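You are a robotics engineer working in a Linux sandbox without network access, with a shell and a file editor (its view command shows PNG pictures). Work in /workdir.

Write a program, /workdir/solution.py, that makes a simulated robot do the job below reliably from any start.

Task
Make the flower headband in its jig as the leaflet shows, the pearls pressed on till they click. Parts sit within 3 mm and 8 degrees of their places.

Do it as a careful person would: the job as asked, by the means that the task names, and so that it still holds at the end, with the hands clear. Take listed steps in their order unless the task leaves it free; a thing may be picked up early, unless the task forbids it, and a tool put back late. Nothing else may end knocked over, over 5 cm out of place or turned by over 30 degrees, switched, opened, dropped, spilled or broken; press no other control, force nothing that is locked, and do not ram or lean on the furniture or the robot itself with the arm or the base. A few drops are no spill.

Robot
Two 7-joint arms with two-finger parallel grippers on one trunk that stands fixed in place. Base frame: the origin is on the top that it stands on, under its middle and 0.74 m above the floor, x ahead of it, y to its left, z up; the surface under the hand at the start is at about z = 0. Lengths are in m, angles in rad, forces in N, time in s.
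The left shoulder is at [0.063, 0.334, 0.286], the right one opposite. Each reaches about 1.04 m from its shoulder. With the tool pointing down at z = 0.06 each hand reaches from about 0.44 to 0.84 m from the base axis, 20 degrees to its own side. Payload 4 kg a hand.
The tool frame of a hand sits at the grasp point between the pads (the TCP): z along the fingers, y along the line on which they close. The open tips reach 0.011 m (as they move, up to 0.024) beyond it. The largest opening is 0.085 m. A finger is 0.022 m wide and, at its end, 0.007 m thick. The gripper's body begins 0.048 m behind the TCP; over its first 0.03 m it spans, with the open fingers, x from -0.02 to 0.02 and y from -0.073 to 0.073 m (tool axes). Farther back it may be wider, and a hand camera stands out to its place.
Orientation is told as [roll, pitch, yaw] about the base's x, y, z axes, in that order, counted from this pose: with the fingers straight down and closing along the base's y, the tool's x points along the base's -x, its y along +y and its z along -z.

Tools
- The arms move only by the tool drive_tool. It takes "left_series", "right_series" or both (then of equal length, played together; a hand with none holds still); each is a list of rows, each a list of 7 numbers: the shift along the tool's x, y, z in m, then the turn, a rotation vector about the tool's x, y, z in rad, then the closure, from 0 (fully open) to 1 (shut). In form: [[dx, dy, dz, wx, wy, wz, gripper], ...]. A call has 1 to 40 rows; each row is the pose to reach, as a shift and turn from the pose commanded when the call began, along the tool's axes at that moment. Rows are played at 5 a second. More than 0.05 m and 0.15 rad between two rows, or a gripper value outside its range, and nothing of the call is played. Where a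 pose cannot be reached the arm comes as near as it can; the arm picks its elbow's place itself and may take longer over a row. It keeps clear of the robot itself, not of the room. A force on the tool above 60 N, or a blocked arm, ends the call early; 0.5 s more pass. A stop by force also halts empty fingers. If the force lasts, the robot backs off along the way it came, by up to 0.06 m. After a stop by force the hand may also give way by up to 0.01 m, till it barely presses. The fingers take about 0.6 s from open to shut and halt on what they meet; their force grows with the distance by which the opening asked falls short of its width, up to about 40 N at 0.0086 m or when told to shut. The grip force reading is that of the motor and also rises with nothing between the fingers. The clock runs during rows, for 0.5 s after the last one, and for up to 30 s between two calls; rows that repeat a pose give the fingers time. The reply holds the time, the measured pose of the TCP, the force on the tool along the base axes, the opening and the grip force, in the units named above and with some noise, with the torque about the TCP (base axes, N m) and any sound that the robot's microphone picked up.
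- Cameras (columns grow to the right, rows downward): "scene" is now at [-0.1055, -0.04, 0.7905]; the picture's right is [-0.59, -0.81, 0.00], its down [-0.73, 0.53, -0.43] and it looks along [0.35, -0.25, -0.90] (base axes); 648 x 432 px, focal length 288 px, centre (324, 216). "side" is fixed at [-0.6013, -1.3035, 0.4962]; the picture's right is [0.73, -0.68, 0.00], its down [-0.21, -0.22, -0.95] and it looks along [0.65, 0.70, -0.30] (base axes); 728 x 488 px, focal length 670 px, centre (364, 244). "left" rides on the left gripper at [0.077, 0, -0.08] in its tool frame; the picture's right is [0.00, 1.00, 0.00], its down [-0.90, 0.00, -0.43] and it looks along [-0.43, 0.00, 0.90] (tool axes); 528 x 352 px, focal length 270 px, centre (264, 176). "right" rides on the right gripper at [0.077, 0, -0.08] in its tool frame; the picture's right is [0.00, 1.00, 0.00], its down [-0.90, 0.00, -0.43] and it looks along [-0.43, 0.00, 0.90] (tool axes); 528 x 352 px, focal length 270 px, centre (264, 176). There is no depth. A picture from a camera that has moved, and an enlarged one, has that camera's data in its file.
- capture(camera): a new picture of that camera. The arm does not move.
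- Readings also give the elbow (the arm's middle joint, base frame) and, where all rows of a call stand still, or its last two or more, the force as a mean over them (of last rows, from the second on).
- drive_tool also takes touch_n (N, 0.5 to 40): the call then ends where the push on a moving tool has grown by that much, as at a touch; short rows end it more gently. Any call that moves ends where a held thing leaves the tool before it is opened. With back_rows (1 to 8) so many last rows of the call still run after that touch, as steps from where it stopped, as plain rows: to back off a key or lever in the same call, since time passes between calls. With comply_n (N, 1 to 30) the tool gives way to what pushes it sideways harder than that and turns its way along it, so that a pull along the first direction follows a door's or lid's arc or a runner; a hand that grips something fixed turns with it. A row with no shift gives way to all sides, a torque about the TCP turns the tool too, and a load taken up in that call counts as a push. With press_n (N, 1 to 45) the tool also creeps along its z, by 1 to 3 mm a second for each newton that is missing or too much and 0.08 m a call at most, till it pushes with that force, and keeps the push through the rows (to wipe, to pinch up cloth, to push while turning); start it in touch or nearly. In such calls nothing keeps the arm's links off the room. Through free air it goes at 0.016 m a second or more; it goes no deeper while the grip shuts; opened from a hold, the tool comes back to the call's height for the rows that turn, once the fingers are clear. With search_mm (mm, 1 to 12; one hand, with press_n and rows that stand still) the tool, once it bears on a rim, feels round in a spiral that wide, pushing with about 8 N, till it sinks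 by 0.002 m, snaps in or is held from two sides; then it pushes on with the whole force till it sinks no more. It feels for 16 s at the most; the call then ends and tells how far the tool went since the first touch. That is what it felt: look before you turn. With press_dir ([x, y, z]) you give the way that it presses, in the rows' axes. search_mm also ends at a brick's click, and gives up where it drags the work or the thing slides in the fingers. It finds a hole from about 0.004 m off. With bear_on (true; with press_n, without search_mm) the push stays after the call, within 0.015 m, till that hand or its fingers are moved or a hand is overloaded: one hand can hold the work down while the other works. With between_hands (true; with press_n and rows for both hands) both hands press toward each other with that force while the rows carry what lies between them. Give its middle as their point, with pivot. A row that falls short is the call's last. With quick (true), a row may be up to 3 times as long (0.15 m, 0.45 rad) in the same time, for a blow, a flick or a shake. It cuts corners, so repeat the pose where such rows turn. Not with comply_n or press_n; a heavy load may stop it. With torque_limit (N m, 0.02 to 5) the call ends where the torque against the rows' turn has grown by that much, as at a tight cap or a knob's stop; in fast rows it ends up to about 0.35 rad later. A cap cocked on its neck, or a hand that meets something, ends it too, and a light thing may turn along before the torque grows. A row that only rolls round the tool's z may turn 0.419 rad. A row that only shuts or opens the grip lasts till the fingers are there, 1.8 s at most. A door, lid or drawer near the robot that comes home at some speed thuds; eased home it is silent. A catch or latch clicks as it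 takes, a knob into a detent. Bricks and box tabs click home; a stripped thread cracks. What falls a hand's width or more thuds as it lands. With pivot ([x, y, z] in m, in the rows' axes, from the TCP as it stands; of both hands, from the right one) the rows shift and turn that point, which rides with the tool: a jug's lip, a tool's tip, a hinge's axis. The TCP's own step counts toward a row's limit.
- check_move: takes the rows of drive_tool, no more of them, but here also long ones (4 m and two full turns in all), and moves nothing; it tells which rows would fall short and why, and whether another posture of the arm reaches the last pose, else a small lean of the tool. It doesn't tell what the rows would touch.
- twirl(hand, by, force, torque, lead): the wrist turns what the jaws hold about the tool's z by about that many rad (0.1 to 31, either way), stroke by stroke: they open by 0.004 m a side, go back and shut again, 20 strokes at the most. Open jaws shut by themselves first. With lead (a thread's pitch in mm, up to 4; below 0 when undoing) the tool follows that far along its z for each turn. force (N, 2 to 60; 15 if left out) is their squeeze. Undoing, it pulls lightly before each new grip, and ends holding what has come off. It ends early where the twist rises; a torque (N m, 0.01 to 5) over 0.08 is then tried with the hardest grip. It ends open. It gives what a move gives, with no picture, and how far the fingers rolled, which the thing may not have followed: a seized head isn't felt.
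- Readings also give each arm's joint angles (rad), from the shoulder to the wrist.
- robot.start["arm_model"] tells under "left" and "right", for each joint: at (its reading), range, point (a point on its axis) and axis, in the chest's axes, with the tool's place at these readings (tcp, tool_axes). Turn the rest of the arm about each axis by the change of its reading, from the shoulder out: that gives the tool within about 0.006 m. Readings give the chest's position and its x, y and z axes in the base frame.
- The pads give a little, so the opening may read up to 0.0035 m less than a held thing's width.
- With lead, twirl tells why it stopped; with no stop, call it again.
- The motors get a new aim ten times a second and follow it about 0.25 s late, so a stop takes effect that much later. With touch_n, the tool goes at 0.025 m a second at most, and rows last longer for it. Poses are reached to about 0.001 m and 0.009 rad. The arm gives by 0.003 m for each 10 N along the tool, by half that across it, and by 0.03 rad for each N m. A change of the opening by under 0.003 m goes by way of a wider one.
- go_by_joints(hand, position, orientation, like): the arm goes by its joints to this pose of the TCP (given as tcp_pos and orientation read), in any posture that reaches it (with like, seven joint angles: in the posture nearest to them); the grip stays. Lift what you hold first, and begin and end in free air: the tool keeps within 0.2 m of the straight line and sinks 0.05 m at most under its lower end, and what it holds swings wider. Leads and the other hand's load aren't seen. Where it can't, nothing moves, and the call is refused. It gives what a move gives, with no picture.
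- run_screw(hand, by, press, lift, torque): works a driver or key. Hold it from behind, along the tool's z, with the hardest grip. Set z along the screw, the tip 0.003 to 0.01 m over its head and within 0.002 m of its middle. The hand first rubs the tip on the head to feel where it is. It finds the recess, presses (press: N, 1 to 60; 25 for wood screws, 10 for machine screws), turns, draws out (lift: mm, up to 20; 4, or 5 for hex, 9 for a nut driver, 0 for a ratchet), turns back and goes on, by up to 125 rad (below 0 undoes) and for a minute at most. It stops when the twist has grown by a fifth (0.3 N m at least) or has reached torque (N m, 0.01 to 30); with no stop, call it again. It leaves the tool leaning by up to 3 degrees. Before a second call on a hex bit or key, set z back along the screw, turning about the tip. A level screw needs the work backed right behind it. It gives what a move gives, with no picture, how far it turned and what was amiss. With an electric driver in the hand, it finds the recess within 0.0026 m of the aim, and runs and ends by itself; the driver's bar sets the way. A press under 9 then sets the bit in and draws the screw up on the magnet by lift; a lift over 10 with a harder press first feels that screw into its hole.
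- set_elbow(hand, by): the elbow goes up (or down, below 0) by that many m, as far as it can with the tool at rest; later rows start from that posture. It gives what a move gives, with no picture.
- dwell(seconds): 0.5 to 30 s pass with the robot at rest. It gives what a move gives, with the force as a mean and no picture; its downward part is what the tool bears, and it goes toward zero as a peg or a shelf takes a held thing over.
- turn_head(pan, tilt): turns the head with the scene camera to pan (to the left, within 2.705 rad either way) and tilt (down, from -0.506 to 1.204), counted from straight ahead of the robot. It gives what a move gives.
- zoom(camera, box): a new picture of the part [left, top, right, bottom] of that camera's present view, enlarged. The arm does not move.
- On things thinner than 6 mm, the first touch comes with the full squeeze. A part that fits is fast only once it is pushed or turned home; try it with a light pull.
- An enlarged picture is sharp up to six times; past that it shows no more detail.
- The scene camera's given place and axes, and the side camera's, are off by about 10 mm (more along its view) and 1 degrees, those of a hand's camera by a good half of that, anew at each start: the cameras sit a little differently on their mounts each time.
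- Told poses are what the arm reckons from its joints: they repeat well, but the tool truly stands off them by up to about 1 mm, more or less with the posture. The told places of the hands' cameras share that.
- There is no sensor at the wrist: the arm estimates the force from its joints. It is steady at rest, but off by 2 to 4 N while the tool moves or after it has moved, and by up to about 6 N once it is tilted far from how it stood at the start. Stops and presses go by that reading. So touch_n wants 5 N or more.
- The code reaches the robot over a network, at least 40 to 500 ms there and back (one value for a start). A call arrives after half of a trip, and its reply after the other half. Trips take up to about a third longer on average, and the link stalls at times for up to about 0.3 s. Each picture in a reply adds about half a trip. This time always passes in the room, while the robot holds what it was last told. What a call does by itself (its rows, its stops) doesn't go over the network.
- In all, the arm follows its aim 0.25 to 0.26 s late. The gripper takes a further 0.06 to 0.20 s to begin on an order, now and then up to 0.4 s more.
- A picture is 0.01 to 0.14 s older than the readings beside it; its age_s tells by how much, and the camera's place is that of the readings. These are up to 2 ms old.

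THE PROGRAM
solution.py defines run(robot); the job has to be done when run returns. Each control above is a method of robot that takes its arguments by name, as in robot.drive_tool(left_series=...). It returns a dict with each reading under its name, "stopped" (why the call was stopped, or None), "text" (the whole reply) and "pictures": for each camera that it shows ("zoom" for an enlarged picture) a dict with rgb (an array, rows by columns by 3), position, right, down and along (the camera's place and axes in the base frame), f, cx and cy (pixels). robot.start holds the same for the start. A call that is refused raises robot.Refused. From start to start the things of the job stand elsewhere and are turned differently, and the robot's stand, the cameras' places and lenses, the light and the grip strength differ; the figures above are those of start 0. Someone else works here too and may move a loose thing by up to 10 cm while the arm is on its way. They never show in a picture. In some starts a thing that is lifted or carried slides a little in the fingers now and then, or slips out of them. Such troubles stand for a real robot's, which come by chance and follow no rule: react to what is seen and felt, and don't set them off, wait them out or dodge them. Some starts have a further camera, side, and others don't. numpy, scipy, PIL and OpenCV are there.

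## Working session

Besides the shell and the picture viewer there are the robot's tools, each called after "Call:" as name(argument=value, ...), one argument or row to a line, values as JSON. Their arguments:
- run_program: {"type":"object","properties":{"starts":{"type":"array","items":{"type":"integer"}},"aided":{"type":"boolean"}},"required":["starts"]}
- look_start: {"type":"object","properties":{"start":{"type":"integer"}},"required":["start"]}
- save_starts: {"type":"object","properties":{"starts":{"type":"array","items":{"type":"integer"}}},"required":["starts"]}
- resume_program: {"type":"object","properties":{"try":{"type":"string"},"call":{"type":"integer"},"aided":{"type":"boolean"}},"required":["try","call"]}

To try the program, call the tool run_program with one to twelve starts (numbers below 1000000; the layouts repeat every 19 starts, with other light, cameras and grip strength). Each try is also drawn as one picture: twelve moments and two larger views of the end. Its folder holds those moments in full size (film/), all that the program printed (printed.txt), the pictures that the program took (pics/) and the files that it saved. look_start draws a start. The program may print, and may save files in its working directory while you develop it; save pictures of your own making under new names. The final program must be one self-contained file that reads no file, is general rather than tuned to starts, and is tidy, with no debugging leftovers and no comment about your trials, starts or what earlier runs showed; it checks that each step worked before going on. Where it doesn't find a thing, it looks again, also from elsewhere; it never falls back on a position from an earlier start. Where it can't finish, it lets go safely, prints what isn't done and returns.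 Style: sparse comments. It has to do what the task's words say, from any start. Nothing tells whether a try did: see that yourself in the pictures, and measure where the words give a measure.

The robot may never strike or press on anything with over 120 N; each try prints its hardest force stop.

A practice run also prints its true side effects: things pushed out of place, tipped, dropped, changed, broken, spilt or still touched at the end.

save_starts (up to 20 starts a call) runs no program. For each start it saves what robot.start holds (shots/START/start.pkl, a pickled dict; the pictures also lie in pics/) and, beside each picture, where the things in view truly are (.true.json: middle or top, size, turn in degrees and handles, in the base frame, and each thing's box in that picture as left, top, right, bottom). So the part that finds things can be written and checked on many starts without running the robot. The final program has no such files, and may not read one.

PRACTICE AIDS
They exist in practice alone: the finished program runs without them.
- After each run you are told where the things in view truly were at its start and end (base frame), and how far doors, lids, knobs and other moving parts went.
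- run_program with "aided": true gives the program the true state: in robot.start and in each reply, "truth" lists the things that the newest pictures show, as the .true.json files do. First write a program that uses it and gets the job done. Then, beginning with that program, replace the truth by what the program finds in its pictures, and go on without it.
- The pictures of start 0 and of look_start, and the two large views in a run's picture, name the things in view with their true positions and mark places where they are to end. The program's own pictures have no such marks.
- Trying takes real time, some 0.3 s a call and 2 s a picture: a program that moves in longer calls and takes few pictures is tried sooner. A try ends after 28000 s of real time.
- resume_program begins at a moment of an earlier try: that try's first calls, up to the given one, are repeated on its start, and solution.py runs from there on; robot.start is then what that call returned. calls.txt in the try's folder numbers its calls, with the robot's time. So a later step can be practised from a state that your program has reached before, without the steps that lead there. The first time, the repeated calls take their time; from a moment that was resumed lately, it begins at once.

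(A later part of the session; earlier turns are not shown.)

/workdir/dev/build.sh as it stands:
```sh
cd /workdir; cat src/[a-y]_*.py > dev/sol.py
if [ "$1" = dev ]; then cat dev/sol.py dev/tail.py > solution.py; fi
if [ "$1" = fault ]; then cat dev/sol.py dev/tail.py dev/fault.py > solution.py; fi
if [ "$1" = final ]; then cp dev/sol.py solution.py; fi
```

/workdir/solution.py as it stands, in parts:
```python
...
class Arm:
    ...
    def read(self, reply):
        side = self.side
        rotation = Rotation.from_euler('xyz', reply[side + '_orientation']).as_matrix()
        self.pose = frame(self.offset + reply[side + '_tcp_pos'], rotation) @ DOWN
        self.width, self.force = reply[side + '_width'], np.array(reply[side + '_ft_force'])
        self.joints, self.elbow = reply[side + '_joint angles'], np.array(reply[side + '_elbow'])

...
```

```bash
cd /workdir; sed -n 1,330p src/f_job.py
```

```text
# ---------------------------------------------------------------- the job

Placed = namedtuple('Placed', 'kind post place')
SIGHTS = [(0.27, (0, -0.2)), (0.21, (0.4, -0.28)), (0.28, (-0.4, -0.05)),
          (0.19, (0, -0.22)), (0.27, (0.35, 0)), (0.21, (-0.4, -0.28))]
SPARE_SPOT = np.array([-0.008, 0, 0])
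TIP_OVER = deg(55)


def resting(kind, pose):
    """The pose set level on the table, a board or a pedestal, if it is that near one."""
    for height in np.array([0, BOARD_TOP, PEDESTAL]) + foot_of(kind):
        if abs(pose[2, 3] - height) < 0.002 and tilt_of(pose) < 0.03:
            return frame([*pose[:2, 3], height], yaw=yaw_of(pose))
    return pose


def carrying(kind, pose):
    return frame([*pose[:2, 3], CARRY_Z + foot_of(kind) - 0.02 * (kind == 'band')], pose[:3, :3])


def sits_right(kind, off, slack):
    """Whether a part with this pose in the frame of its place is well within what the job allows."""
    if kind == 'band':
        marks = np.array([post_foot(post) for post in POSTS] + [np.zeros(3)])
        errors = apply(off, marks) - marks
        return norm(errors[:, :2]).max() < 0.0017 * slack and abs(errors[:, 2]).max() < 0.003 * slack
    return abs(off[2, 3]) < 0.0025 * slack and (kind == 'pearl' or (tilt_of(off) < deg(6) and abs(yaw_of(off)) < deg(4) * slack))


class Job:
    def __init__(self, robot):
        self.robot = robot
        self.arms = [Arm(robot, side) for side in ('left', 'right')]
        self.room = Room(self.arms)
        self.room.pan = robot.start['head pan, tilt'][0]
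        self.busy = None
        self.scene = robot.start['pictures']['scene']
        self.scene_grey, self.scene_fix = grey_of(self.scene['rgb']), np.zeros(6)
        self.todo, self.made = [('band', 'jig')] + STEPS, []
        self.leads, self.dismissed = {kind: [] for kind, _ in self.todo}, []
        self.board_yaw = None
        self.boards, self.pedestals = [], []
        self.whereabouts = None

    def make(self):
        self.survey()
        while self.todo:
            self.do_step(*self.todo[0])
            self.todo.pop(0)
        self.check_all()

    def survey(self):
        self.find_jig()
        for arm in self.arms:
            self.park(arm)
        whole, tiles = self.scene_view(), list(self.scene_tiles())
        seen = self.find_jig(whole)
        for arm in sorted(self.arms, key=lambda arm: -norm(arm.shoulder - seen[:3, 3])):
            self.calibrate(arm)
        if not self.able_arms():
            raise Trouble('neither hand got a good look at the jig')
        self.scene_fix = step_to(whole.told, self.room.jig @ inv(seen) @ whole.told)
        for view, centre in tiles:
            view.pose = nudged(view.told, self.scene_fix)
            self.note(view, centre, 0.25)

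    def able_arms(self):
        return [arm for arm in self.arms if arm.jig is not None]

    # ---- getting about

    def travel(self, arm, pose, band=None):
        if self.busy not in (None, arm):
            self.park(self.busy)
        self.busy = arm
        spheres = hand_spheres(max(arm.opening, arm.width), band)
        for route in self.room.routes(arm, arm.aim, pose, spheres, arm.present_twist())[:5]:
            if arm.can_follow(route):
                return arm.drive(route + [pose])
        return False

    def park(self, arm):
        self.busy = None
        twist = np.clip(arm.present_twist(), -1.2, 1.2)
        for bearing in arm.outward * deg([110, 80, 50, 20, -10, -25, -40]):
            pose = pointing([*(arm.shoulder + 0.29 * heading(bearing))[:2], PARK_Z], bearing + twist + pi)
            if self.room.clearance(pose[None], hand_spheres(FULL_OPENING))[0] > 0.03 and self.travel(arm, pose):
                break
        self.busy = None

    def go_see(self, arm, target, distance, **wishes):
        arm.opening = FULL_OPENING
        return any(self.travel(arm, pose) for _, pose in self.room.viewpoints(arm, target, distance, **wishes)[:8])

    # ---- the jig and the cameras

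    def scene_view(self, centre=None):
        if centre is not None:
            self.room.pan = float(np.arctan2(centre[1], centre[0]))
            self.robot.turn_head(pan=self.room.pan, tilt=float(min(np.arctan2(0.79, norm(centre[:2]) + 0.1), 1.2)))
        self.scene = self.robot.capture(camera='scene')['pictures']['scene']
        return View(self.scene, self.scene_grey, self.scene_fix)

    def scene_tiles(self):
        for y in (-0.3, 0, 0.3):
            centre = apply(self.room.jig, [-0.02, y, 0])
            view = View(self.scene, self.scene_grey, self.scene_fix)
            if not view.inside(view.project(centre), 70):
                view = self.scene_view(centre)
            picture = self.robot.zoom(camera='scene', box=zoom_box(self.scene, view.pose, centre, 0.24))['pictures']['zoom']
            yield View(picture, self.scene_grey, self.scene_fix), centre

    def jig_views(self, first):
        yield first or View(self.scene, self.scene_grey)
        for arm in self.arms:
            bearing = arm.bearing(arm.aim)
            self.travel(arm, pointing([*(arm.shoulder + 0.29 * heading(bearing))[:2], PARK_Z], bearing + pi))
            self.busy = None
        for y in (0, -0.4, 0.4):
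            yield self.scene_view(np.array([0.3, y, 0]))
        for arm in self.arms:
            yield arm.look()

    def find_jig(self, first=None):
        for view in self.jig_views(first):
            for _, jig in spot_jig(view, (0.3, 0), 0.8):
                score, leaflet = spot_leaflet(view, jig)
                if score > 0.5:
                    self.room.jig, self.room.leaflet = jig, leaflet
                    return jig
        raise Trouble('the jig and its leaflet were not found')

    def calibrate(self, arm):
        """Finds where the arm's camera really sits, from views of the jig's white line all round."""
        jig, views = self.room.jig, []
        if norm((jig[:3, 3] - arm.shoulder)[:2]) > 0.8:
            return
        for twist, (distance, sight) in zip(np.copysign(1, arm.present_twist()) * np.linspace(2.1, -2.1, 6), SIGHTS):
            if not self.go_see(arm, jig[:3, 3], distance, sight=sight, twist=twist):
                continue
            if not views:
                view = arm.look()
                found = [pose for _, pose in spot_jig(view, jig[:3, 3], 0.16) if abs(yaw_of(inv(jig) @ pose)) < 0.3]
                if not found:
                    continue
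                jig = found[0]
            views.append(arm.look(jig[:3, 3], 0.11))
            fit = refine('arc', views, jig, [0.02, 0.02, 0, 0, 0, 0], 0.012, fix=arm.fix)
            jig, arm.fix = fit.pose, fit.fix
        if len(views) < 3:
            return
        yaw = yaw_of(refine('plate', views, jig, [0.002, 0.002, 0, 0, 0, 0.1], 0.008, least=0.003).pose)
        fit = refine('arc', views, frame(jig[:3, 3], yaw=yaw), [0.02, 0.02, 0, 0, 0, 0], 0.002, fix=arm.fix)
        if fit.share > 0.5:
            arm.jig, arm.fix = fit.pose, fit.fix
            self.room.leaflet = fit.pose @ inv(self.room.jig) @ self.room.leaflet
            self.room.jig = fit.pose

    # ---- finding the parts

    def spot(self, kind, view, centre, half):
        leaflet = self.room.leaflet
        if kind == 'band':
            found = spot_band(view, centre, half, 0.004, leaflet)
        elif kind == 'pearl':
            found = spot_pearls(view, centre, half, PEDESTAL, leaflet)
        else:
            found = spot_rings(view, kind, centre, half, PEDESTAL - 0.003, leaflet)
        known = [point for other, point in self.dismissed if other == kind]
        known += [(self.room.jig @ part.place)[:3, 3] for part in self.made if part.kind == kind]
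        return [(score, pose) for score, pose in found
                if np.all(abs(apply(inv(self.room.jig), pose[:3, 3])[:2] - (-0.04, 0)) < (0.3, 0.56))
                and all(norm(view.at_height(pose[:3, 3], point[2]) - point) > 0.012 for point in known)]

    def note(self, view, centre, half):
        """Keeps what the view shows of the parts still wanted; a hand's view counts for more than the head's."""
        for kind in {kind for kind, _ in self.todo}:
            for score, pose in self.spot(kind, view, centre, half):
                if view.hand is not None or score > 0.1:
                    self.add_lead(kind, score if view.hand is None else 2 * score, pose)

    def drop_leads(self, kind, pose):
        near = [lead for lead in self.leads[kind] if norm((lead[1] - pose)[:2, 3]) < 0.02]
        self.leads[kind] = [lead for lead in self.leads[kind] if all(lead is not other for other in near)]
        return near

    def add_lead(self, kind, score, pose):
        best = max([(score, pose)] + self.drop_leads(kind, pose), key=lambda lead: lead[0])
        self.leads[kind] = sorted(self.leads[kind] + [best], key=lambda lead: -lead[0])

    def wider_looks(self):
        if self.busy is not None:
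            self.park(self.busy)
        self.scene_view()
        for view, centre in self.scene_tiles():
            self.note(view, centre, 0.25)
        yield
        self.dismissed = []
        for y, x in itertools.product((0, -0.2, 0.2, -0.4, 0.4), (-0.12, 0.08)):
            centre = apply(self.room.jig, [x, y, 0])
            for arm in sorted(self.able_arms(), key=lambda arm: abs(norm((centre - arm.shoulder)[:2]) - 0.42)):
                if self.go_see(arm, centre, 0.3, sight=(0, -0.15)):
                    self.note(arm.look(), centre, 0.22)
                    break
            yield

    def locate(self, kind, post):
        """Follows the leads, and looks ever more widely, till a hand's camera has measured such a part."""
        for _ in itertools.chain([None], self.wider_looks()):
            for _ in range(6):
                pose = self.inspect(kind, post, self.leads[kind].pop(0)[1]) if self.leads[kind] else None
                if pose is not None:
                    return pose
        raise Trouble(f'no {kind} part was found')

    def inspect(self, kind, post, rough):
        options = self.room.choices(self.able_arms(), kind, rough, grips_for(kind), self.goals(kind, post),
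                                    np.empty((0, 4)), self.busy)
        for arm in dict.fromkeys([arm for arm, _, _ in options[:1]] + self.able_arms()):
            if self.go_see(arm, rough[:3, 3], 0.3 if kind == 'band' else 0.21, sight=(0, -0.25)):
                break
        else:
            return None
        whole = arm.look()
        self.note(whole, rough[:3, 3], 0.16)
        near = self.spot(kind, whole, rough[:3, 3], 0.2 if kind == 'band' else 0.14)
        for _, guess in sorted(near, key=lambda lead: norm((lead[1] - rough)[:2, 3]) - 0.2 * min(lead[0], 0.6))[:4]:
            if norm(step_to(whole.hand[0], arm.pose)) > 0.02:
                break
            self.drop_leads(kind, guess)
            view = arm.look(guess[:3, 3], radius_of(kind) + 0.012)
            pose = self.measure(kind, view, guess, 0.005 if kind == 'band' else 0.003, depth=0.015)
            if kind == 'pearl' and (pose is None or not self.on_pedestal(kind, pose)):
                pose = self.study_pearl(arm, view, guess)
            elif kind in RINGS and (pose is None or tilt_of(pose) > deg(6)):
                pose = self.study_ring(kind, arm, view, guess)
            if pose is not None:
                self.boards = boards_near(whole, pose[:3, 3])
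                return self.squared(kind, resting(kind, pose))
            self.dismissed.append((kind, guess[:3, 3]))
        return None

    def side_views(self, arm, point, radius):
        twists = np.copysign(1, arm.present_twist()) * np.array([2.1, 0, -2.1])
        return [arm.look(point, radius) for twist in twists if self.go_see(arm, point, 0.19, sight=(0, 0), twist=twist)]

    def study_ring(self, kind, arm, view, guess):
        """Measures a ring that may lean on something, from all sides."""
        centres = [view.at_height(guess[:3, 3], z) for z in (0.015, 0.042)]
        fit = max((ring_posture(kind, [view], centre, self.covers(kind, centre)) for centre in centres), key=lambda fit: fit.share)
        if fit.share < 0.55:
            return None
        centre = fit.pose[:3, 3]
        fit = ring_posture(kind, [view] + self.side_views(arm, centre, radius_of(kind) + 0.015), centre, self.covers(kind, centre))
        return fit.pose if fit.share > 0.6 else None

    def study_pearl(self, arm, view, guess):
        centre = find_ball(view, guess[:3, 3], 0.005)
        return None if centre is None else pearl_posture([view] + self.side_views(arm, centre, 0.025), centre)

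    def covers(self, kind, point):
        return [(centre, radius + 0.001) for centre, radius in self.flowers() if centre[2] > point[2] + foot_of(kind) + 0.003]

    def measure(self, kind, view, pose, reach, also_covered=(), **options):
        return measure(kind, view, pose, reach, self.covers(kind, pose[:3, 3]) + list(also_covered), **options)

    # ---- what goes where

    def on_pedestal(self, kind, pose):
        return abs(pose[2, 3] - foot_of(kind) - PEDESTAL) < 0.003 and norm((pose - self.room.jig)[:2, 3]) > 0.12

    def squared(self, kind, pose):
        """Rings are held in line with the way they lay on their board: turns the frame to that petal."""
        if kind not in RINGS:
            return pose
        if self.board_yaw is None:
            self.board_yaw = yaw_of(pose)
        turns = like_turns(kind)
        return pose @ frame(yaw=turns[np.argmin(abs(wrap(yaw_of(pose) + turns - self.board_yaw, FLATS)))])

    def goals(self, kind, post):
        if kind == 'band':
            return [self.room.jig]
        layer = sum(part.post == post for part in self.made)
        seat = post_foot(post) + UP * (BAND_H + RING_H * layer + foot_of(kind))
        return [self.room.jig @ frame(seat, yaw=PETAL_YAW + a) for a in like_turns(kind)]

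    def flowers(self):
        return [(apply(self.room.jig, place[:3, 3]) + UP * foot_of(kind), radius_of(kind)) for kind, _, place in self.made[1:]]

    def obstacles(self, kind):
        """What the fingers must miss, as discs: x, y, top and radius."""
        edge, out = plate_edges(30)
        on_jig = [((x, y, PIN_H), PIN_R) for x, y in PINS] + [(p, 0.006) for p in edge - 0.006 * out]
        if kind != 'band':
            on_jig += [(post_foot(post) + UP * BAND_H, PAD_R) for post in POSTS]
            on_jig += [(post_foot(post) + UP * height, POST_R) for post, (_, height) in POSTS.items()]
            on_jig += [(p + UP * BAND_H, 0.003) for p in ARC_R * heading(np.linspace(-ARC_END, ARC_END, 50))]
        discs = [(apply(self.room.jig, centre), radius) for centre, radius in on_jig]
        discs += self.flowers() + [(p, 0.002) for p in self.boards] + [(p, 0.005) for p in self.pedestals]
        return np.array([[*centre, radius] for centre, radius in discs])

    def plan(self, kind, pose, goals, grips=None):
        grips = grips or grips_for(kind, self.on_pedestal(kind, pose))
        tried = []
        for arm, grip, goal in self.room.choices(self.able_arms(), kind, pose, grips, goals, self.obstacles(kind), self.busy):
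            pick, put = pose @ grip.hold, goal @ grip.hold
            if sum(other is arm for other, _, _ in tried) >= 15 or any(
                    other is arm and norm(step_to(a, pick)) + norm(step_to(b, put)) < 0.3 for other, a, b in tried):
                continue
            tried.append((arm, pick, put))
            if self.busy not in (None, arm):
                self.park(self.busy)
            there = self.room.routes(arm, arm.aim, shifted(pick, UP * HOVER), hand_spheres(grip.gape), arm.present_twist())
            high, over = carrying(kind, pose) @ grip.hold, carrying(kind, goal) @ grip.hold
            back = self.room.routes(arm, high, over, hand_spheres(grip.width, inv(grip.hold) if kind == 'band' else None))
            if there and back and arm.can_follow(there[0] + [pick, pick, high] + back[0] + [put, put]):
                return arm, grip, inv(self.room.jig) @ goal
        raise Trouble('no hand can take it to its place')

    # ---- one step

    def do_step(self, kind, post):
        self.room.failed, misses, drags = [], [], []
        for _ in range(16):
            pose = self.whereabouts = self.locate(kind, post)
            point = pose[:3, 3]
```

```bash
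cd /workdir; sed -n 330,630p src/f_job.py; cat dev/tail.py dev/fault.py
```

```text
            point = pose[:3, 3]
            missed = sum(norm(point - other) < 0.01 for other in misses)
            tried = [way for other, way in drags if norm(point - other) < 0.003]
            try:
                if self.has_fallen(kind, pose) and missed + 2 * self.is_hemmed_in(kind, pose) > 2 * len(tried) + 1:
                    drags.append((point, self.drag_clear(kind, pose, tried)))
                    self.recover(kind)
                elif kind == 'pearl' and tilt_of(pose) > deg(30):
                    self.stand_up(pose)
                elif kind == 'band' and missed > 1:
                    self.bring_nearer(pose)
                else:
                    return self.put_on(kind, post, pose)
            except (Trouble, self.robot.Refused) as trouble:
                print(f'{kind} ({post}): {trouble}; looking again')
                misses.append(point)
                self.recover(kind)
        raise Trouble(f'the {kind} part would not go on')

    def put_on(self, kind, post, pose):
        arm, grip, place = self.plan(kind, pose, self.goals(kind, post))
        self.pick(kind, arm, grip, pose)
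        self.whereabouts = arm.jig @ place
        if kind == 'band':
            self.lay(kind, arm, arm.jig)
        else:
            self.thread(kind, post, arm, arm.jig @ place)
        if kind != 'pearl':
            self.straighten(Placed(kind, post, place))
        self.made.append(Placed(kind, post, place))

    def recover(self, kind):
        """Frees the hand, notes where to look for the part, and looks over what is already made."""
        self.free_hand(kind)
        x, y, z = self.whereabouts[:3, 3]
        self.dismissed = []
        self.add_lead(kind, np.inf, frame([x, y, min(z, PEDESTAL)], yaw=yaw_of(self.whereabouts)))
        if self.busy is not None and norm((self.whereabouts - self.room.jig)[:2, 3]) < 0.15:
            with suppress(Trouble):
                self.check_all()

    def free_hand(self, kind):
        """Sets down what the hand holds and draws back."""
        arm = self.busy
        if arm is not None and arm.held is not None:
            with suppress(Trouble):
                if arm.is_holding():
                    self.set_down(kind, arm)
            self.whereabouts = arm.pose @ arm.held
            arm.let_go()
        if arm is not None and arm.aim[2, 3] < 0.1:
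            arm.rise(HOVER)

    def set_down(self, kind, arm):
        """Lowers what the hand holds till it rests; over the jig, in the free middle of the band."""
        part = arm.pose @ arm.held
        if kind != 'band' and norm((part - arm.jig)[:2, 3]) < 0.15:
            arm.go(carrying(kind, part) @ inv(arm.held), 0.01)
            part = frame(apply(arm.jig, SPARE_SPOT), part[:3, :3])
            arm.go(carrying(kind, part) @ inv(arm.held), 0.02)
        arm.rise(foot_of(kind) - (arm.pose @ arm.held)[2, 3], 0.003, touch_n=6)

    def grasp(self, kind, arm, grip, pose):
        arm.opening = grip.gape
        if not self.travel(arm, shifted(pose @ grip.hold, UP * HOVER)):
            raise Trouble('no way to it')
        pose = self.measure(kind, arm.look(pose[:3, 3], radius_of(kind) + 0.008), pose, 0.003)
        if pose is None:
            raise Trouble('it no longer lies where it did')
        pick = pose @ grip.hold
        self.room.failed.append(pick)
        if not (arm.go(shifted(pick, UP * 0.03), 0.02) and arm.go(shifted(pick, UP * 0.018), 0.01)
                and arm.go(pick, 0.004, touch_n=8)):
            raise Trouble('the fingers met something')
        off = step_to(arm.pose, pick)
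        arm.take(grip._replace(hold=grip.hold @ frame([-off[0], 0, -off[2]])))
        self.room.failed.pop()

    def pick(self, kind, arm, grip, pose):
        self.grasp(kind, arm, grip, pose)
        if self.on_pedestal(kind, pose):
            self.pedestals.append(np.r_[pose[:2, 3], PEDESTAL])
        arm.rise(0.008, 0.004)
        arm.go(carrying(kind, arm.aim @ arm.held) @ inv(arm.held), 0.015)

    def look_in_hand(self, kind, arm, view=None):
        """Measures how the part has slid or turned in the fingers."""
        expected = arm.pose @ arm.held
        view = view or arm.look(expected[:3, 3], radius_of(kind) + 0.012)
        pose = self.measure(kind, view, expected, 0.006, free=kind != 'band')
        if pose is None:
            return
        if kind != 'band':
            # In the hand's shade a part looks a little smaller, and so farther, than it is.
            sight = (pose[:3, 3] - view.eye) / norm(pose[:3, 3] - view.eye)
            pose = shifted(pose, -sight * np.clip(sight @ (pose - expected)[:3, 3], 0.0004, 0.0016))
        arm.held = inv(arm.pose) @ pose

    def lay(self, kind, arm, goal):
        if not self.travel(arm, carrying(kind, goal) @ inv(arm.held), band=arm.held if kind == 'band' else None):
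            raise Trouble('no way to its place')
        if kind == 'band':
            self.look_in_hand(kind, arm)
        seat = goal @ inv(arm.held)
        for height in (0.028, 0.018):
            arm.go(shifted(seat, UP * height), 0.01)
        arm.go(shifted(seat, UP * 0.0005), 0.002, touch_n=7)
        arm.let_go()
        arm.rise(HOVER)

    def relay(self, kind, pose, arm, grip, place):
        """Moves a part to where it is to be taken up again."""
        self.pick(kind, arm, grip, pose)
        self.whereabouts = arm.jig @ place
        self.lay(kind, arm, self.whereabouts)
        self.add_lead(kind, np.inf, frame(self.whereabouts[:3, 3], yaw=yaw_of(self.whereabouts)))

    def bring_nearer(self, pose):
        """Lays the band where a hand can take it in a grip that also reaches the jig."""
        discs, grips = self.obstacles('band'), grips_for('band')
        keep_off = self.room.columns + [(*self.room.jig[:2, 3], 0.125, 0)]
        spots = [spot for spot in bare_spots(self.busy.look(), pose)
                 if all(norm(spot[:2, 3] - (x, y)) > radius + radius_of('band') for x, y, radius, _ in keep_off)
                 and len(self.room.choices(self.able_arms(), 'band', spot, grips, [self.room.jig], discs, None)) > 5]
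        self.relay('band', pose, *self.plan('band', pose, spots or [pose]))

    def post_shift(self, arm, post, view, hand_disc):
        """How far the post stands off its place, judged by the ring or the pad round it."""
        kind, _, place = [part for part in self.made if part.post in (post, 'jig')][-1]
        pose = self.measure(kind, view, arm.jig @ place, 0.004, [hand_disc], depth=0.002)
        if pose is None:
            raise Trouble('its post is not to be seen')
        foot = apply(inv(place), post_foot(post) + UP * place[2, 3])
        return (apply(pose, foot) - apply(arm.jig @ place, foot)) * (1, 1, 0)

    def thread(self, kind, post, arm, goal):
        over = carrying(kind, goal) @ inv(arm.held)
        if not (self.travel(arm, shifted(over, 0.022 * heading(yaw_of(over @ DOWN)))) or self.travel(arm, over)):
            raise Trouble('no way to its post')
        lookout, foot = arm.aim, goal[2, 3] - foot_of(kind)
        tip = JIG_TOP + POSTS[post][1] - foot
        arm.heard = ''
        for feel in (False, True, True):
            view = arm.look((goal + arm.pose @ arm.held)[:3, 3] / 2, 0.042)
            self.look_in_hand(kind, arm, view)
            shift = self.post_shift(arm, post, view, ((arm.pose @ arm.held)[:3, 3], radius_of(kind) + 0.002))
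            seat = shifted(goal, shift) @ inv(arm.held)
            fingertips = apply(seat, [(side * FINGER_HALF, 0, tip_reach(arm.width)) for side in (1, -1)])
            low = max(foot - fingertips[:, 2].min() + 0.001, 0.001)
            if low > tip - 0.0035:
                raise Trouble('it has slid too far up the fingers')
            for height in (0.013, 0.008, 0.003):
                arm.go(shifted(seat, UP * (tip + height)), 0.015)
            arm.go(shifted(seat, UP * low), 0.0015, touch_n=10)
            threaded = seat[2, 3] + min(low + 0.002, tip - 0.0025)
            if feel and arm.pose[2, 3] > threaded:
                arm.drive([arm.aim] * 2, press_n=8, search_mm=4)
            if arm.pose[2, 3] < threaded:
                break
            arm.go(shifted(seat, UP * (tip + 0.013)), 0.005)
            arm.go(lookout, 0.015)
        else:
            raise Trouble('it would not go onto its post')
        # The band has play in the jig: the part on the post draws it back to its place.
        arm.go(shifted(arm.aim, UP * max(seat[2, 3] + low - arm.aim[2, 3], 0) - shift), 0.001)
        if kind == 'pearl':
            self.click(arm, goal)
        arm.let_go()
        arm.rise(HOVER)

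    def click(self, arm, goal):
        """Presses the pearl home, taking a fresh grip if the fingers were in the way."""
        for _ in range(3):
            if 'snap' not in arm.heard:
                arm.rise((goal - arm.aim @ arm.held)[2, 3] - 0.005, 0.0015, touch_n=14)
            if 'snap' in arm.heard:
                arm.rise((goal - arm.aim @ arm.held)[2, 3])
                return
            arm.let_go()
            arm.go(shifted(goal, UP * 0.001) @ arm.grip.hold, 0.002)
            arm.take(arm.grip)
        arm.let_go()
        raise Trouble('it did not click')

    # ---- parts that have fallen

    def has_fallen(self, kind, pose):
        posts = apply(self.room.jig, [post_foot(post) for post in POSTS])
        mounted = self.on_pedestal(kind, pose) or norm((posts - pose[:3, 3])[:, :2]).min() < 0.003
        return kind != 'band' and not (mounted and tilt_of(pose) < deg(10))

    def is_hemmed_in(self, kind, pose):
        pose, discs = frame(pose[:3, 3]) if kind == 'pearl' else pose, self.obstacles(kind)
        upright_grips = grips_for(kind)[::len(LEANS)]
        return tilt_of(pose) > deg(25) or all(grip_room(kind, pose, grip, discs) < 0.0015 for grip in upright_grips)

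    def drag_clear(self, kind, pose, tried):
        """Draws a part away from what it lies against, or over onto its face; tells which way."""
        start = frame(pose[:3, 3])
        inward = (self.room.jig - start)[:3, 3] * (1, 1, 0)
        liked = 0.008 * inward / (norm(inward) + 0.01) - 0.04 * sum(tried)
        for stroke, grips in drags_for(kind, pose, self.obstacles(kind), liked)[:8]:
            with suppress(Trouble):
                arm, grip, _ = self.plan(kind, start, [shifted(start, stroke)], grips)
                break
        else:
            return np.zeros(3)
        top, arm.opening = start @ grip.hold, 0
        if self.travel(arm, shifted(top, UP * HOVER)) and arm.go(shifted(top, UP * 0.012), 0.015):
            arm.go(shifted(top, UP * -0.003), 0.002, touch_n=5)
            arm.drive([arm.aim] * 3 + line(arm.aim, shifted(arm.aim, stroke), 0.0015), press_n=6)
        return stroke / norm(stroke)

    def stand_up(self, pose):
        """Lays a fallen pearl in the middle of the band, tipping it toward upright on the way."""
        lying = frame(apply(pose, -BALL_DROP * UP), yaw=np.arctan2(-pose[1, 2], -pose[0, 2]))
        spots = [frame(apply(self.room.jig, SPARE_SPOT + UP * 0.0072), yaw=yaw_of(lying) + a) for a in like_turns('pearl')]
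        untried = all(norm((T - pose)[:2, 3]) > 0.02 for T in self.room.failed)
        for lean in deg([-12, 0, 12, -18, 18, 24]):
            grip, tip = tipping_grip(lean), frame(rotation=turn([0, min(TIP_OVER - lean, tilt_of(pose)), 0]))
            if untried and grip_room('pearl', lying, grip, self.obstacles('pearl')) > 0.002:
                with suppress(Trouble):
                    arm, grip, place = self.plan('pearl', lying, [spot @ tip for spot in spots], [grip])
                    break
        else:
            # Lying across its present line, it may be in better reach.
            arm, grip, place = self.plan('pearl', lying, spots[5:8] + spots[17:20])
        as_seen = inv(lying) @ pose
        self.relay('pearl', pose, arm, grip._replace(hold=inv(as_seen) @ grip.hold), place @ as_seen)

    # ---- checking

    def observe(self, part):
        """Measures a part in its place."""
        kind, _, place = part
        arm, goal = self.busy, self.busy.jig @ place
        view = arm.look(apply(goal, [0.01 * (kind == 'band'), 0, 0]), radius_of(kind) + 0.008)
        pose = self.measure(kind, view, goal, 0.004, needed=0.5 if kind == 'pearl' else 0.68)
        if pose is None or norm((pose - goal)[:3, 3]) > 0.008:
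            raise Trouble(f'the {kind} part is not in its place')
        return min((pose @ frame(yaw=a) for a in like_turns(kind)), key=lambda T: abs(yaw_of(inv(goal) @ T)))

    def observe_band(self):
        arm, rings = self.busy, self.made[1:4]
        self.go_see(arm, apply(arm.jig, [0.02, 0, 0]), 0.21, sight=(0, -0.25))
        pose = self.observe(Placed('band', 'jig', frame()))
        if len(rings) < 2 or tilt_of(pose) > deg(2.5):
            return pose
        # The flowers hide the pads, and tell the band's turn better than what is left of its outline.
        wanted = np.array([part.place[:3, 3] for part in rings]) * (1, 1, 0)
        seen = apply(inv(arm.jig), [self.observe(part)[:3, 3] for part in rings]) * (1, 1, 0)
        spokes = wanted - wanted.mean(0)
        yaw = np.arctan2(np.cross(spokes, seen)[:, 2].sum(), np.sum(spokes * seen))
        return arm.jig @ frame(seen.mean(0) - turn(UP * yaw) @ wanted.mean(0), yaw=yaw)

    def straighten(self, part):
        """Slides or turns a part true in its place if need be; tells whether it had to."""
        kind, _, place = part
        for attempt in range(5):
            pose = self.observe_band() if kind == 'band' else self.observe(part)
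            looker = self.busy
            if sits_right(kind, inv(looker.jig @ place) @ pose, 1 + 0.12 * attempt):
                return attempt > 0
            arm, grip, _ = self.plan(kind, pose, [self.room.jig @ place])
            self.grasp(kind, arm, grip, pose)
            if kind == 'band':
                arm.held = inv(arm.pose) @ arm.jig @ inv(looker.jig) @ pose
            else:
                self.look_in_hand(kind, arm)
            arm.go(shifted(arm.jig @ place, UP * 0.0003) @ inv(arm.held), 0.001, touch_n=12)
            arm.let_go()
            arm.rise(HOVER)
        raise Trouble(f'the {kind} part would not sit true')

    def check_all(self):
        try:
            for _ in range(3):
                if not any(self.straighten(part) for part in self.made):
                    return
        finally:
            if self.busy is not None and self.busy.held is not None:
                self.busy.let_go()
                self.busy.rise(HOVER)


def run(robot):
    job = Job(robot)
    try:
        job.make()
    except (Trouble, robot.Refused) as trouble:
        left = ', '.join(f'{kind} ({post})' for kind, post in job.todo) or 'the last check'
        print(f'Stopped: {trouble}. Not done: {left}')
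    with suppress(Trouble, robot.Refused):
        if job.busy is not None:
            job.park(job.busy)


# ======== development logging only
import pickle as _pk, time as _tm, traceback as _tb, sys as _sys, builtins as _bi
np.set_printoptions(precision=2, suppress=True, linewidth=220)
_LOG = []; _S = {'tag': '', 'truth': [], 't': 0, 'n': 0}; _OUT = open('log.txt', 'w', buffering=1)
def _p(*a): _bi.print(*a, file=_OUT)
def print(*a): _p('!!', *a); _bi.print(f"#{_S['n']}", *a)
_NAMES = {'band': 'headband', 'green': 'leaf ring', 'pink': 'large petal ring', 'white': 'small petal ring', 'yellow': 'small petal ring', 'blue': 'medium petal ring', 'purple': 'medium petal ring', 'pearl': 'snap pearl', 'ball': 'snap pearl'}
def _near(kind, p):
    c = [t for t in _S['truth'] if t['name'] == _NAMES.get(kind)]
    if not c: return None, None
    t = min(c, key=lambda t: norm(np.array(t['centre']) - p)); q = np.array(t['centre'])
    if kind == 'band': q = q - 0.022 * heading(deg(t['yaw'] + 90)) - [0, 0, .019]
    return t, q
def _truth(kind, p):
    t, q = _near(kind, p)
    return f" | truth d={(p - q) * 1000} yaw={t['yaw']} tilt={t['tilt']}" if t else ''
class _Spy:
    def __init__(s, r): s._r = r; s.start = r.start; s.Refused = r.Refused; s.n = 0
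    def __getattr__(s, name):
        def call(**kw):
            try: r = getattr(s._r, name)(**kw)
            except s.Refused as e: _p(f'  refused {name}: {e}'); raise
            s.n += 1; _S['n'] = s.n
            _S['truth'] = r.get('truth', _S['truth']); _S['t'] = r.get('time_s', _S['t'])
            who = _sys._getframe(2).f_code.co_name
            if name == 'drive_tool':
                h = 'left' if 'left_series' in kw else 'right'; opts = {k: v for k, v in kw.items() if 'series' not in k}
                odd = [l for l in r['text'].split('\n') if ' out of reach' in l or 'heard' in l or 'short' in l or 'search' in l or 'felt' in l]
                _p(f"  #{s.n} t={r['time_s']} {h[0]} n={len(kw[h + '_series'])} p={np.array(r[h + '_tcp_pos']) * 1000} w={r[h + '_width'] * 1000:.1f} F={r[h + '_ft_force']} q={np.array(r[h + '_joint angles'])} el={np.array(r[h + '_elbow'])} {opts or ''} {r['stopped'] or ''} {odd or ''}")
                if 'search_mm' in kw: _p(r['text'])
            elif name == 'check_move':
                if 'every row is in' not in r['text']: _p(f"  #{s.n} check: {r['text'][:300]}")
            elif name in ('zoom', 'capture'):
                p = r['pictures']['zoom' if name == 'zoom' else kw['camera']]
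                _LOG.append((f"{_S['tag']} {who}", kw['camera'], {**p, 'rgb': cv2.imencode('.png', p['rgb'])[1]}, {'call': s.n, 'truth': _S['truth']})); _p(f"  #{s.n} pic {len(_LOG) - 1} {kw['camera']} {who}")
            else: _p(f"  #{s.n} {name} {kw} {r['stopped']}")
            return r
        return call
_refine = refine; _measure = measure; _FITS = []
def _vid(v): return next((i for i, l in list(enumerate(_LOG))[::-1] if np.allclose(l[2]['position'], v.told[:3, 3]) and l[2]['f'] == v.f), None)
def refine(kind, views, pose, spread, *a, **k):
    before = [v.pose.copy() for v in views]
    f = _refine(kind, views, pose, spread, *a, **k); d = step_to(pose, f.pose); who = _sys._getframe(1).f_code.co_name
    _S.setdefault('shares', []).append(round(float(f.share), 2))
    if who == 'measure': return f
    _FITS.append(dict(kind=kind, who=who, views=[(_vid(v), b, v.hand) for v, b in zip(views, before)], pose=pose, spread=spread, a=a, k=k, out=tuple(f)))
    _p(f"    fit{len(_FITS) - 1} {who} {kind} x{len(views)} p={f.pose[:3, 3] * 1000} yaw={np.degrees(yaw_of(f.pose)):.1f} d={d[:3] * 1000} {np.degrees(d[3:])} share={f.share:.2f}", f.fix * 1000 if len(f.fix) else '', _truth(kind, f.pose[:3, 3]))
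    return f
def measure(kind, view, pose, *a, **k):
    _S['shares'] = []; who = _sys._getframe(2).f_code.co_name
    r = _measure(kind, view, pose, *a, **k); q = pose if r is None else r; d = step_to(pose, q)
    _FITS.append(dict(kind=kind, who=who, views=[(_vid(view), view.pose.copy(), view.hand)], pose=pose, spread=None, a=a, k=k, out=(q, 0 if r is None else 1)))
    _p(f"    fit{len(_FITS) - 1} {who} {kind} {'NONE ' if r is None else ''}p={q[:3, 3] * 1000} yaw={np.degrees(yaw_of(q)):.1f} tilt={np.degrees(tilt_of(q)):.1f} d={d[:3] * 1000} {np.degrees(d[3:])} shares={_S['shares']}", _truth(kind, q[:3, 3]))
    return r
def _wrap(cls, name, before=None, after=None):
    fn = getattr(cls, name)
    def w(self, *a, **k):
        if before: before(self, *a, **k)
        r = fn(self, *a, **k)
        if after: after(self, r, *a, **k)
        return r
    setattr(cls, name, w)
def _step(job, kind, post):
    _S['tag'] = kind; _p(f"== {kind} {post} t={_S['t']} call={job.robot.n} leads", [(round(float(s), 2), *(p[:2, 3] * 1000).round().astype(int).tolist()) for s, p in job.leads[kind]])
_wrap(Job, 'do_step', _step)
_wrap(Job, 'plan', after=lambda job, c, kind, pose, *a: _p(f"  plan {c[0].side} lean={np.degrees(tilt_of(c[1].hold @ DOWN)):.0f} hold={c[1].hold[:3, 3] * 1000} w={c[1].width} twist={np.degrees(c[0].twist(pose @ c[1].hold)):.0f}->{np.degrees(c[0].twist(job.room.jig @ c[2] @ c[1].hold)):.0f}"))
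def _where(job, kind, pose):
    t, q = _near(kind, pose[:3, 3])
    return f"at {apply(inv(job.room.jig), pose[:3, 3]) * 1000} tilt {np.degrees(tilt_of(pose)):.0f}" + (f" (true {t['tilt']}, off {(pose[:3, 3] - q) * 1000})" if t else '')
_wrap(Job, 'drag_clear', after=lambda job, r, kind, pose, tried: print('dragged', kind, _where(job, kind, pose), 'way', job.room.jig[:3, :3].T @ r))
_wrap(Job, 'locate', after=lambda job, r, kind, post: job.has_fallen(kind, r) and print('found', kind, _where(job, kind, r)))
_wrap(Job, 'straighten', after=lambda job, r, part: r and print('straightened', part.kind, part.post))
_wrap(Arm, 'go', after=lambda arm, r, pose, *a, **k: _p(f"      err={(arm.pose[:3, 3] - pose[:3, 3]) * 1000} {np.degrees(step_to(pose, arm.pose)[3:])}"))
def _score(job):
    jig = job.room.jig; out = []; level = {p: 0 for p in POSTS}
    for kind, post in [('band', None)] + STEPS:
        goal = jig[:3, 3] if kind == 'band' else apply(jig, post_foot(post) + UP * (BAND_H + RING_H * level[post] + foot_of(kind)))
        if post: level[post] += 1
        t, q = _near(kind, goal)
        if not t: out.append(f'{kind}:?'); continue
        dy = 0 if kind == 'pearl' else np.degrees(wrap(deg(t['yaw']) - yaw_of(jig) + pi / 2, 2 * pi / (RINGS[kind].petals if post else 1)))
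        out.append(f"{kind[:3]} {norm((q - goal)[:2]) * 1000:.1f}/{(q - goal)[2] * 1000:.0f}/{dy:.0f}/{t['tilt']}")
    return '; '.join(out)
_run = run
def run(robot):
    t0 = _tm.time(); c0 = _tm.process_time(); jobs = []
    _wrap(Job, 'make', lambda job: jobs.append(job))
    spy = _Spy(robot)
    try:
        _run(spy)
        if 'truth' in robot.start:
            spy.capture(camera='scene'); print('SCORE', _score(jobs[0]))
    except BaseException:
        _p(_tb.format_exc()); raise
    finally:
        j = jobs[0]
        _pk.dump(dict(log=_LOG, fits=_FITS, grey={**{a.side: a.grey for a in j.arms}, 'scene': j.scene_grey}, fix={a.side: a.fix for a in j.arms}, jig=j.room.jig, leaflet=j.room.leaflet), open('log.pkl', 'wb'))
        print(f'END todo={len(j.todo)} real={_tm.time() - t0:.0f}s cpu={_tm.process_time() - c0:.0f}s')


# ======== development only: made-up troubles, to exercise the recoveries
import zlib as _zl, collections as _co
_F = {'rng': None, 'done': _co.Counter(), 'mode': None}
_RATE = {'band': 0.0, 'pearl': 0.75, 'yellow': 0.6, 'white': 0.6}; _OTHER = 0.25; _MOST = 2
_MODES = ['early', 'way', 'late', 'late', 'late']
_pick = Job.pick
def _fpick(job, kind, arm, grip, pose):
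    _pick(job, kind, arm, grip, pose)
    if _F['rng'] is None: _F['rng'] = np.random.default_rng(_zl.crc32(job.robot.start['pictures']['scene']['rgb'].tobytes()))
    rng, key = _F['rng'], job.todo[0]; _F['mode'] = None
    if _sys._getframe(1).f_code.co_name == 'relay': return
    if _F['done'][key] < (1 if kind == 'pearl' else _MOST) and rng.random() < _RATE.get(kind, _OTHER):
        _F['mode'] = rng.choice(_MODES)
        print('FAULT', kind, key[1], _F['mode'])
    _F['done'][key] += 1
Job.pick = _fpick
_drive = Arm.drive
def _fdrive(arm, poses, **k):
    mode, rng = _F['mode'], _F['rng']
    if arm.held is not None and mode in ('early', 'way', 'late'):
        _F['mode'] = None
        n = {'early': 1, 'way': int(rng.integers(1, len(poses))), 'late': len(poses) - int(rng.integers(0, 3))}[mode]
        _drive(arm, poses[:max(n, 1)], **k)
        arm.opening = arm.grip.width + 0.014
        return _drive(arm, [arm.aim] * 3)
    return _drive(arm, poses, **k)
Arm.drive = _fdrive
_lih = Job.look_in_hand
def _flih(job, kind, arm, view=None):
    _lih(job, kind, arm, view)
    if _F['mode'] == 'down':
        _F['mode'] = None; raise Trouble('made-up')
    if _F['mode'] == 'miss':
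        _F['n'] = _F.get('n', 0) + 1
        if _F['n'] % 2 == 0 or kind == 'band': _F['mode'] = None
        arm.held = shifted(arm.held, (0.0045 if kind == 'band' else 0.0026) * heading(_F['rng'].uniform(0, 6.3)))
Job.look_in_hand = _flih
```

```bash
cd /workdir; cp -r src src_v5; sh dev/build.sh final; wc -l solution.py; python3 -c "import ast;ast.parse(open('solution.py').read())"
```

```text
1653 solution.py
```

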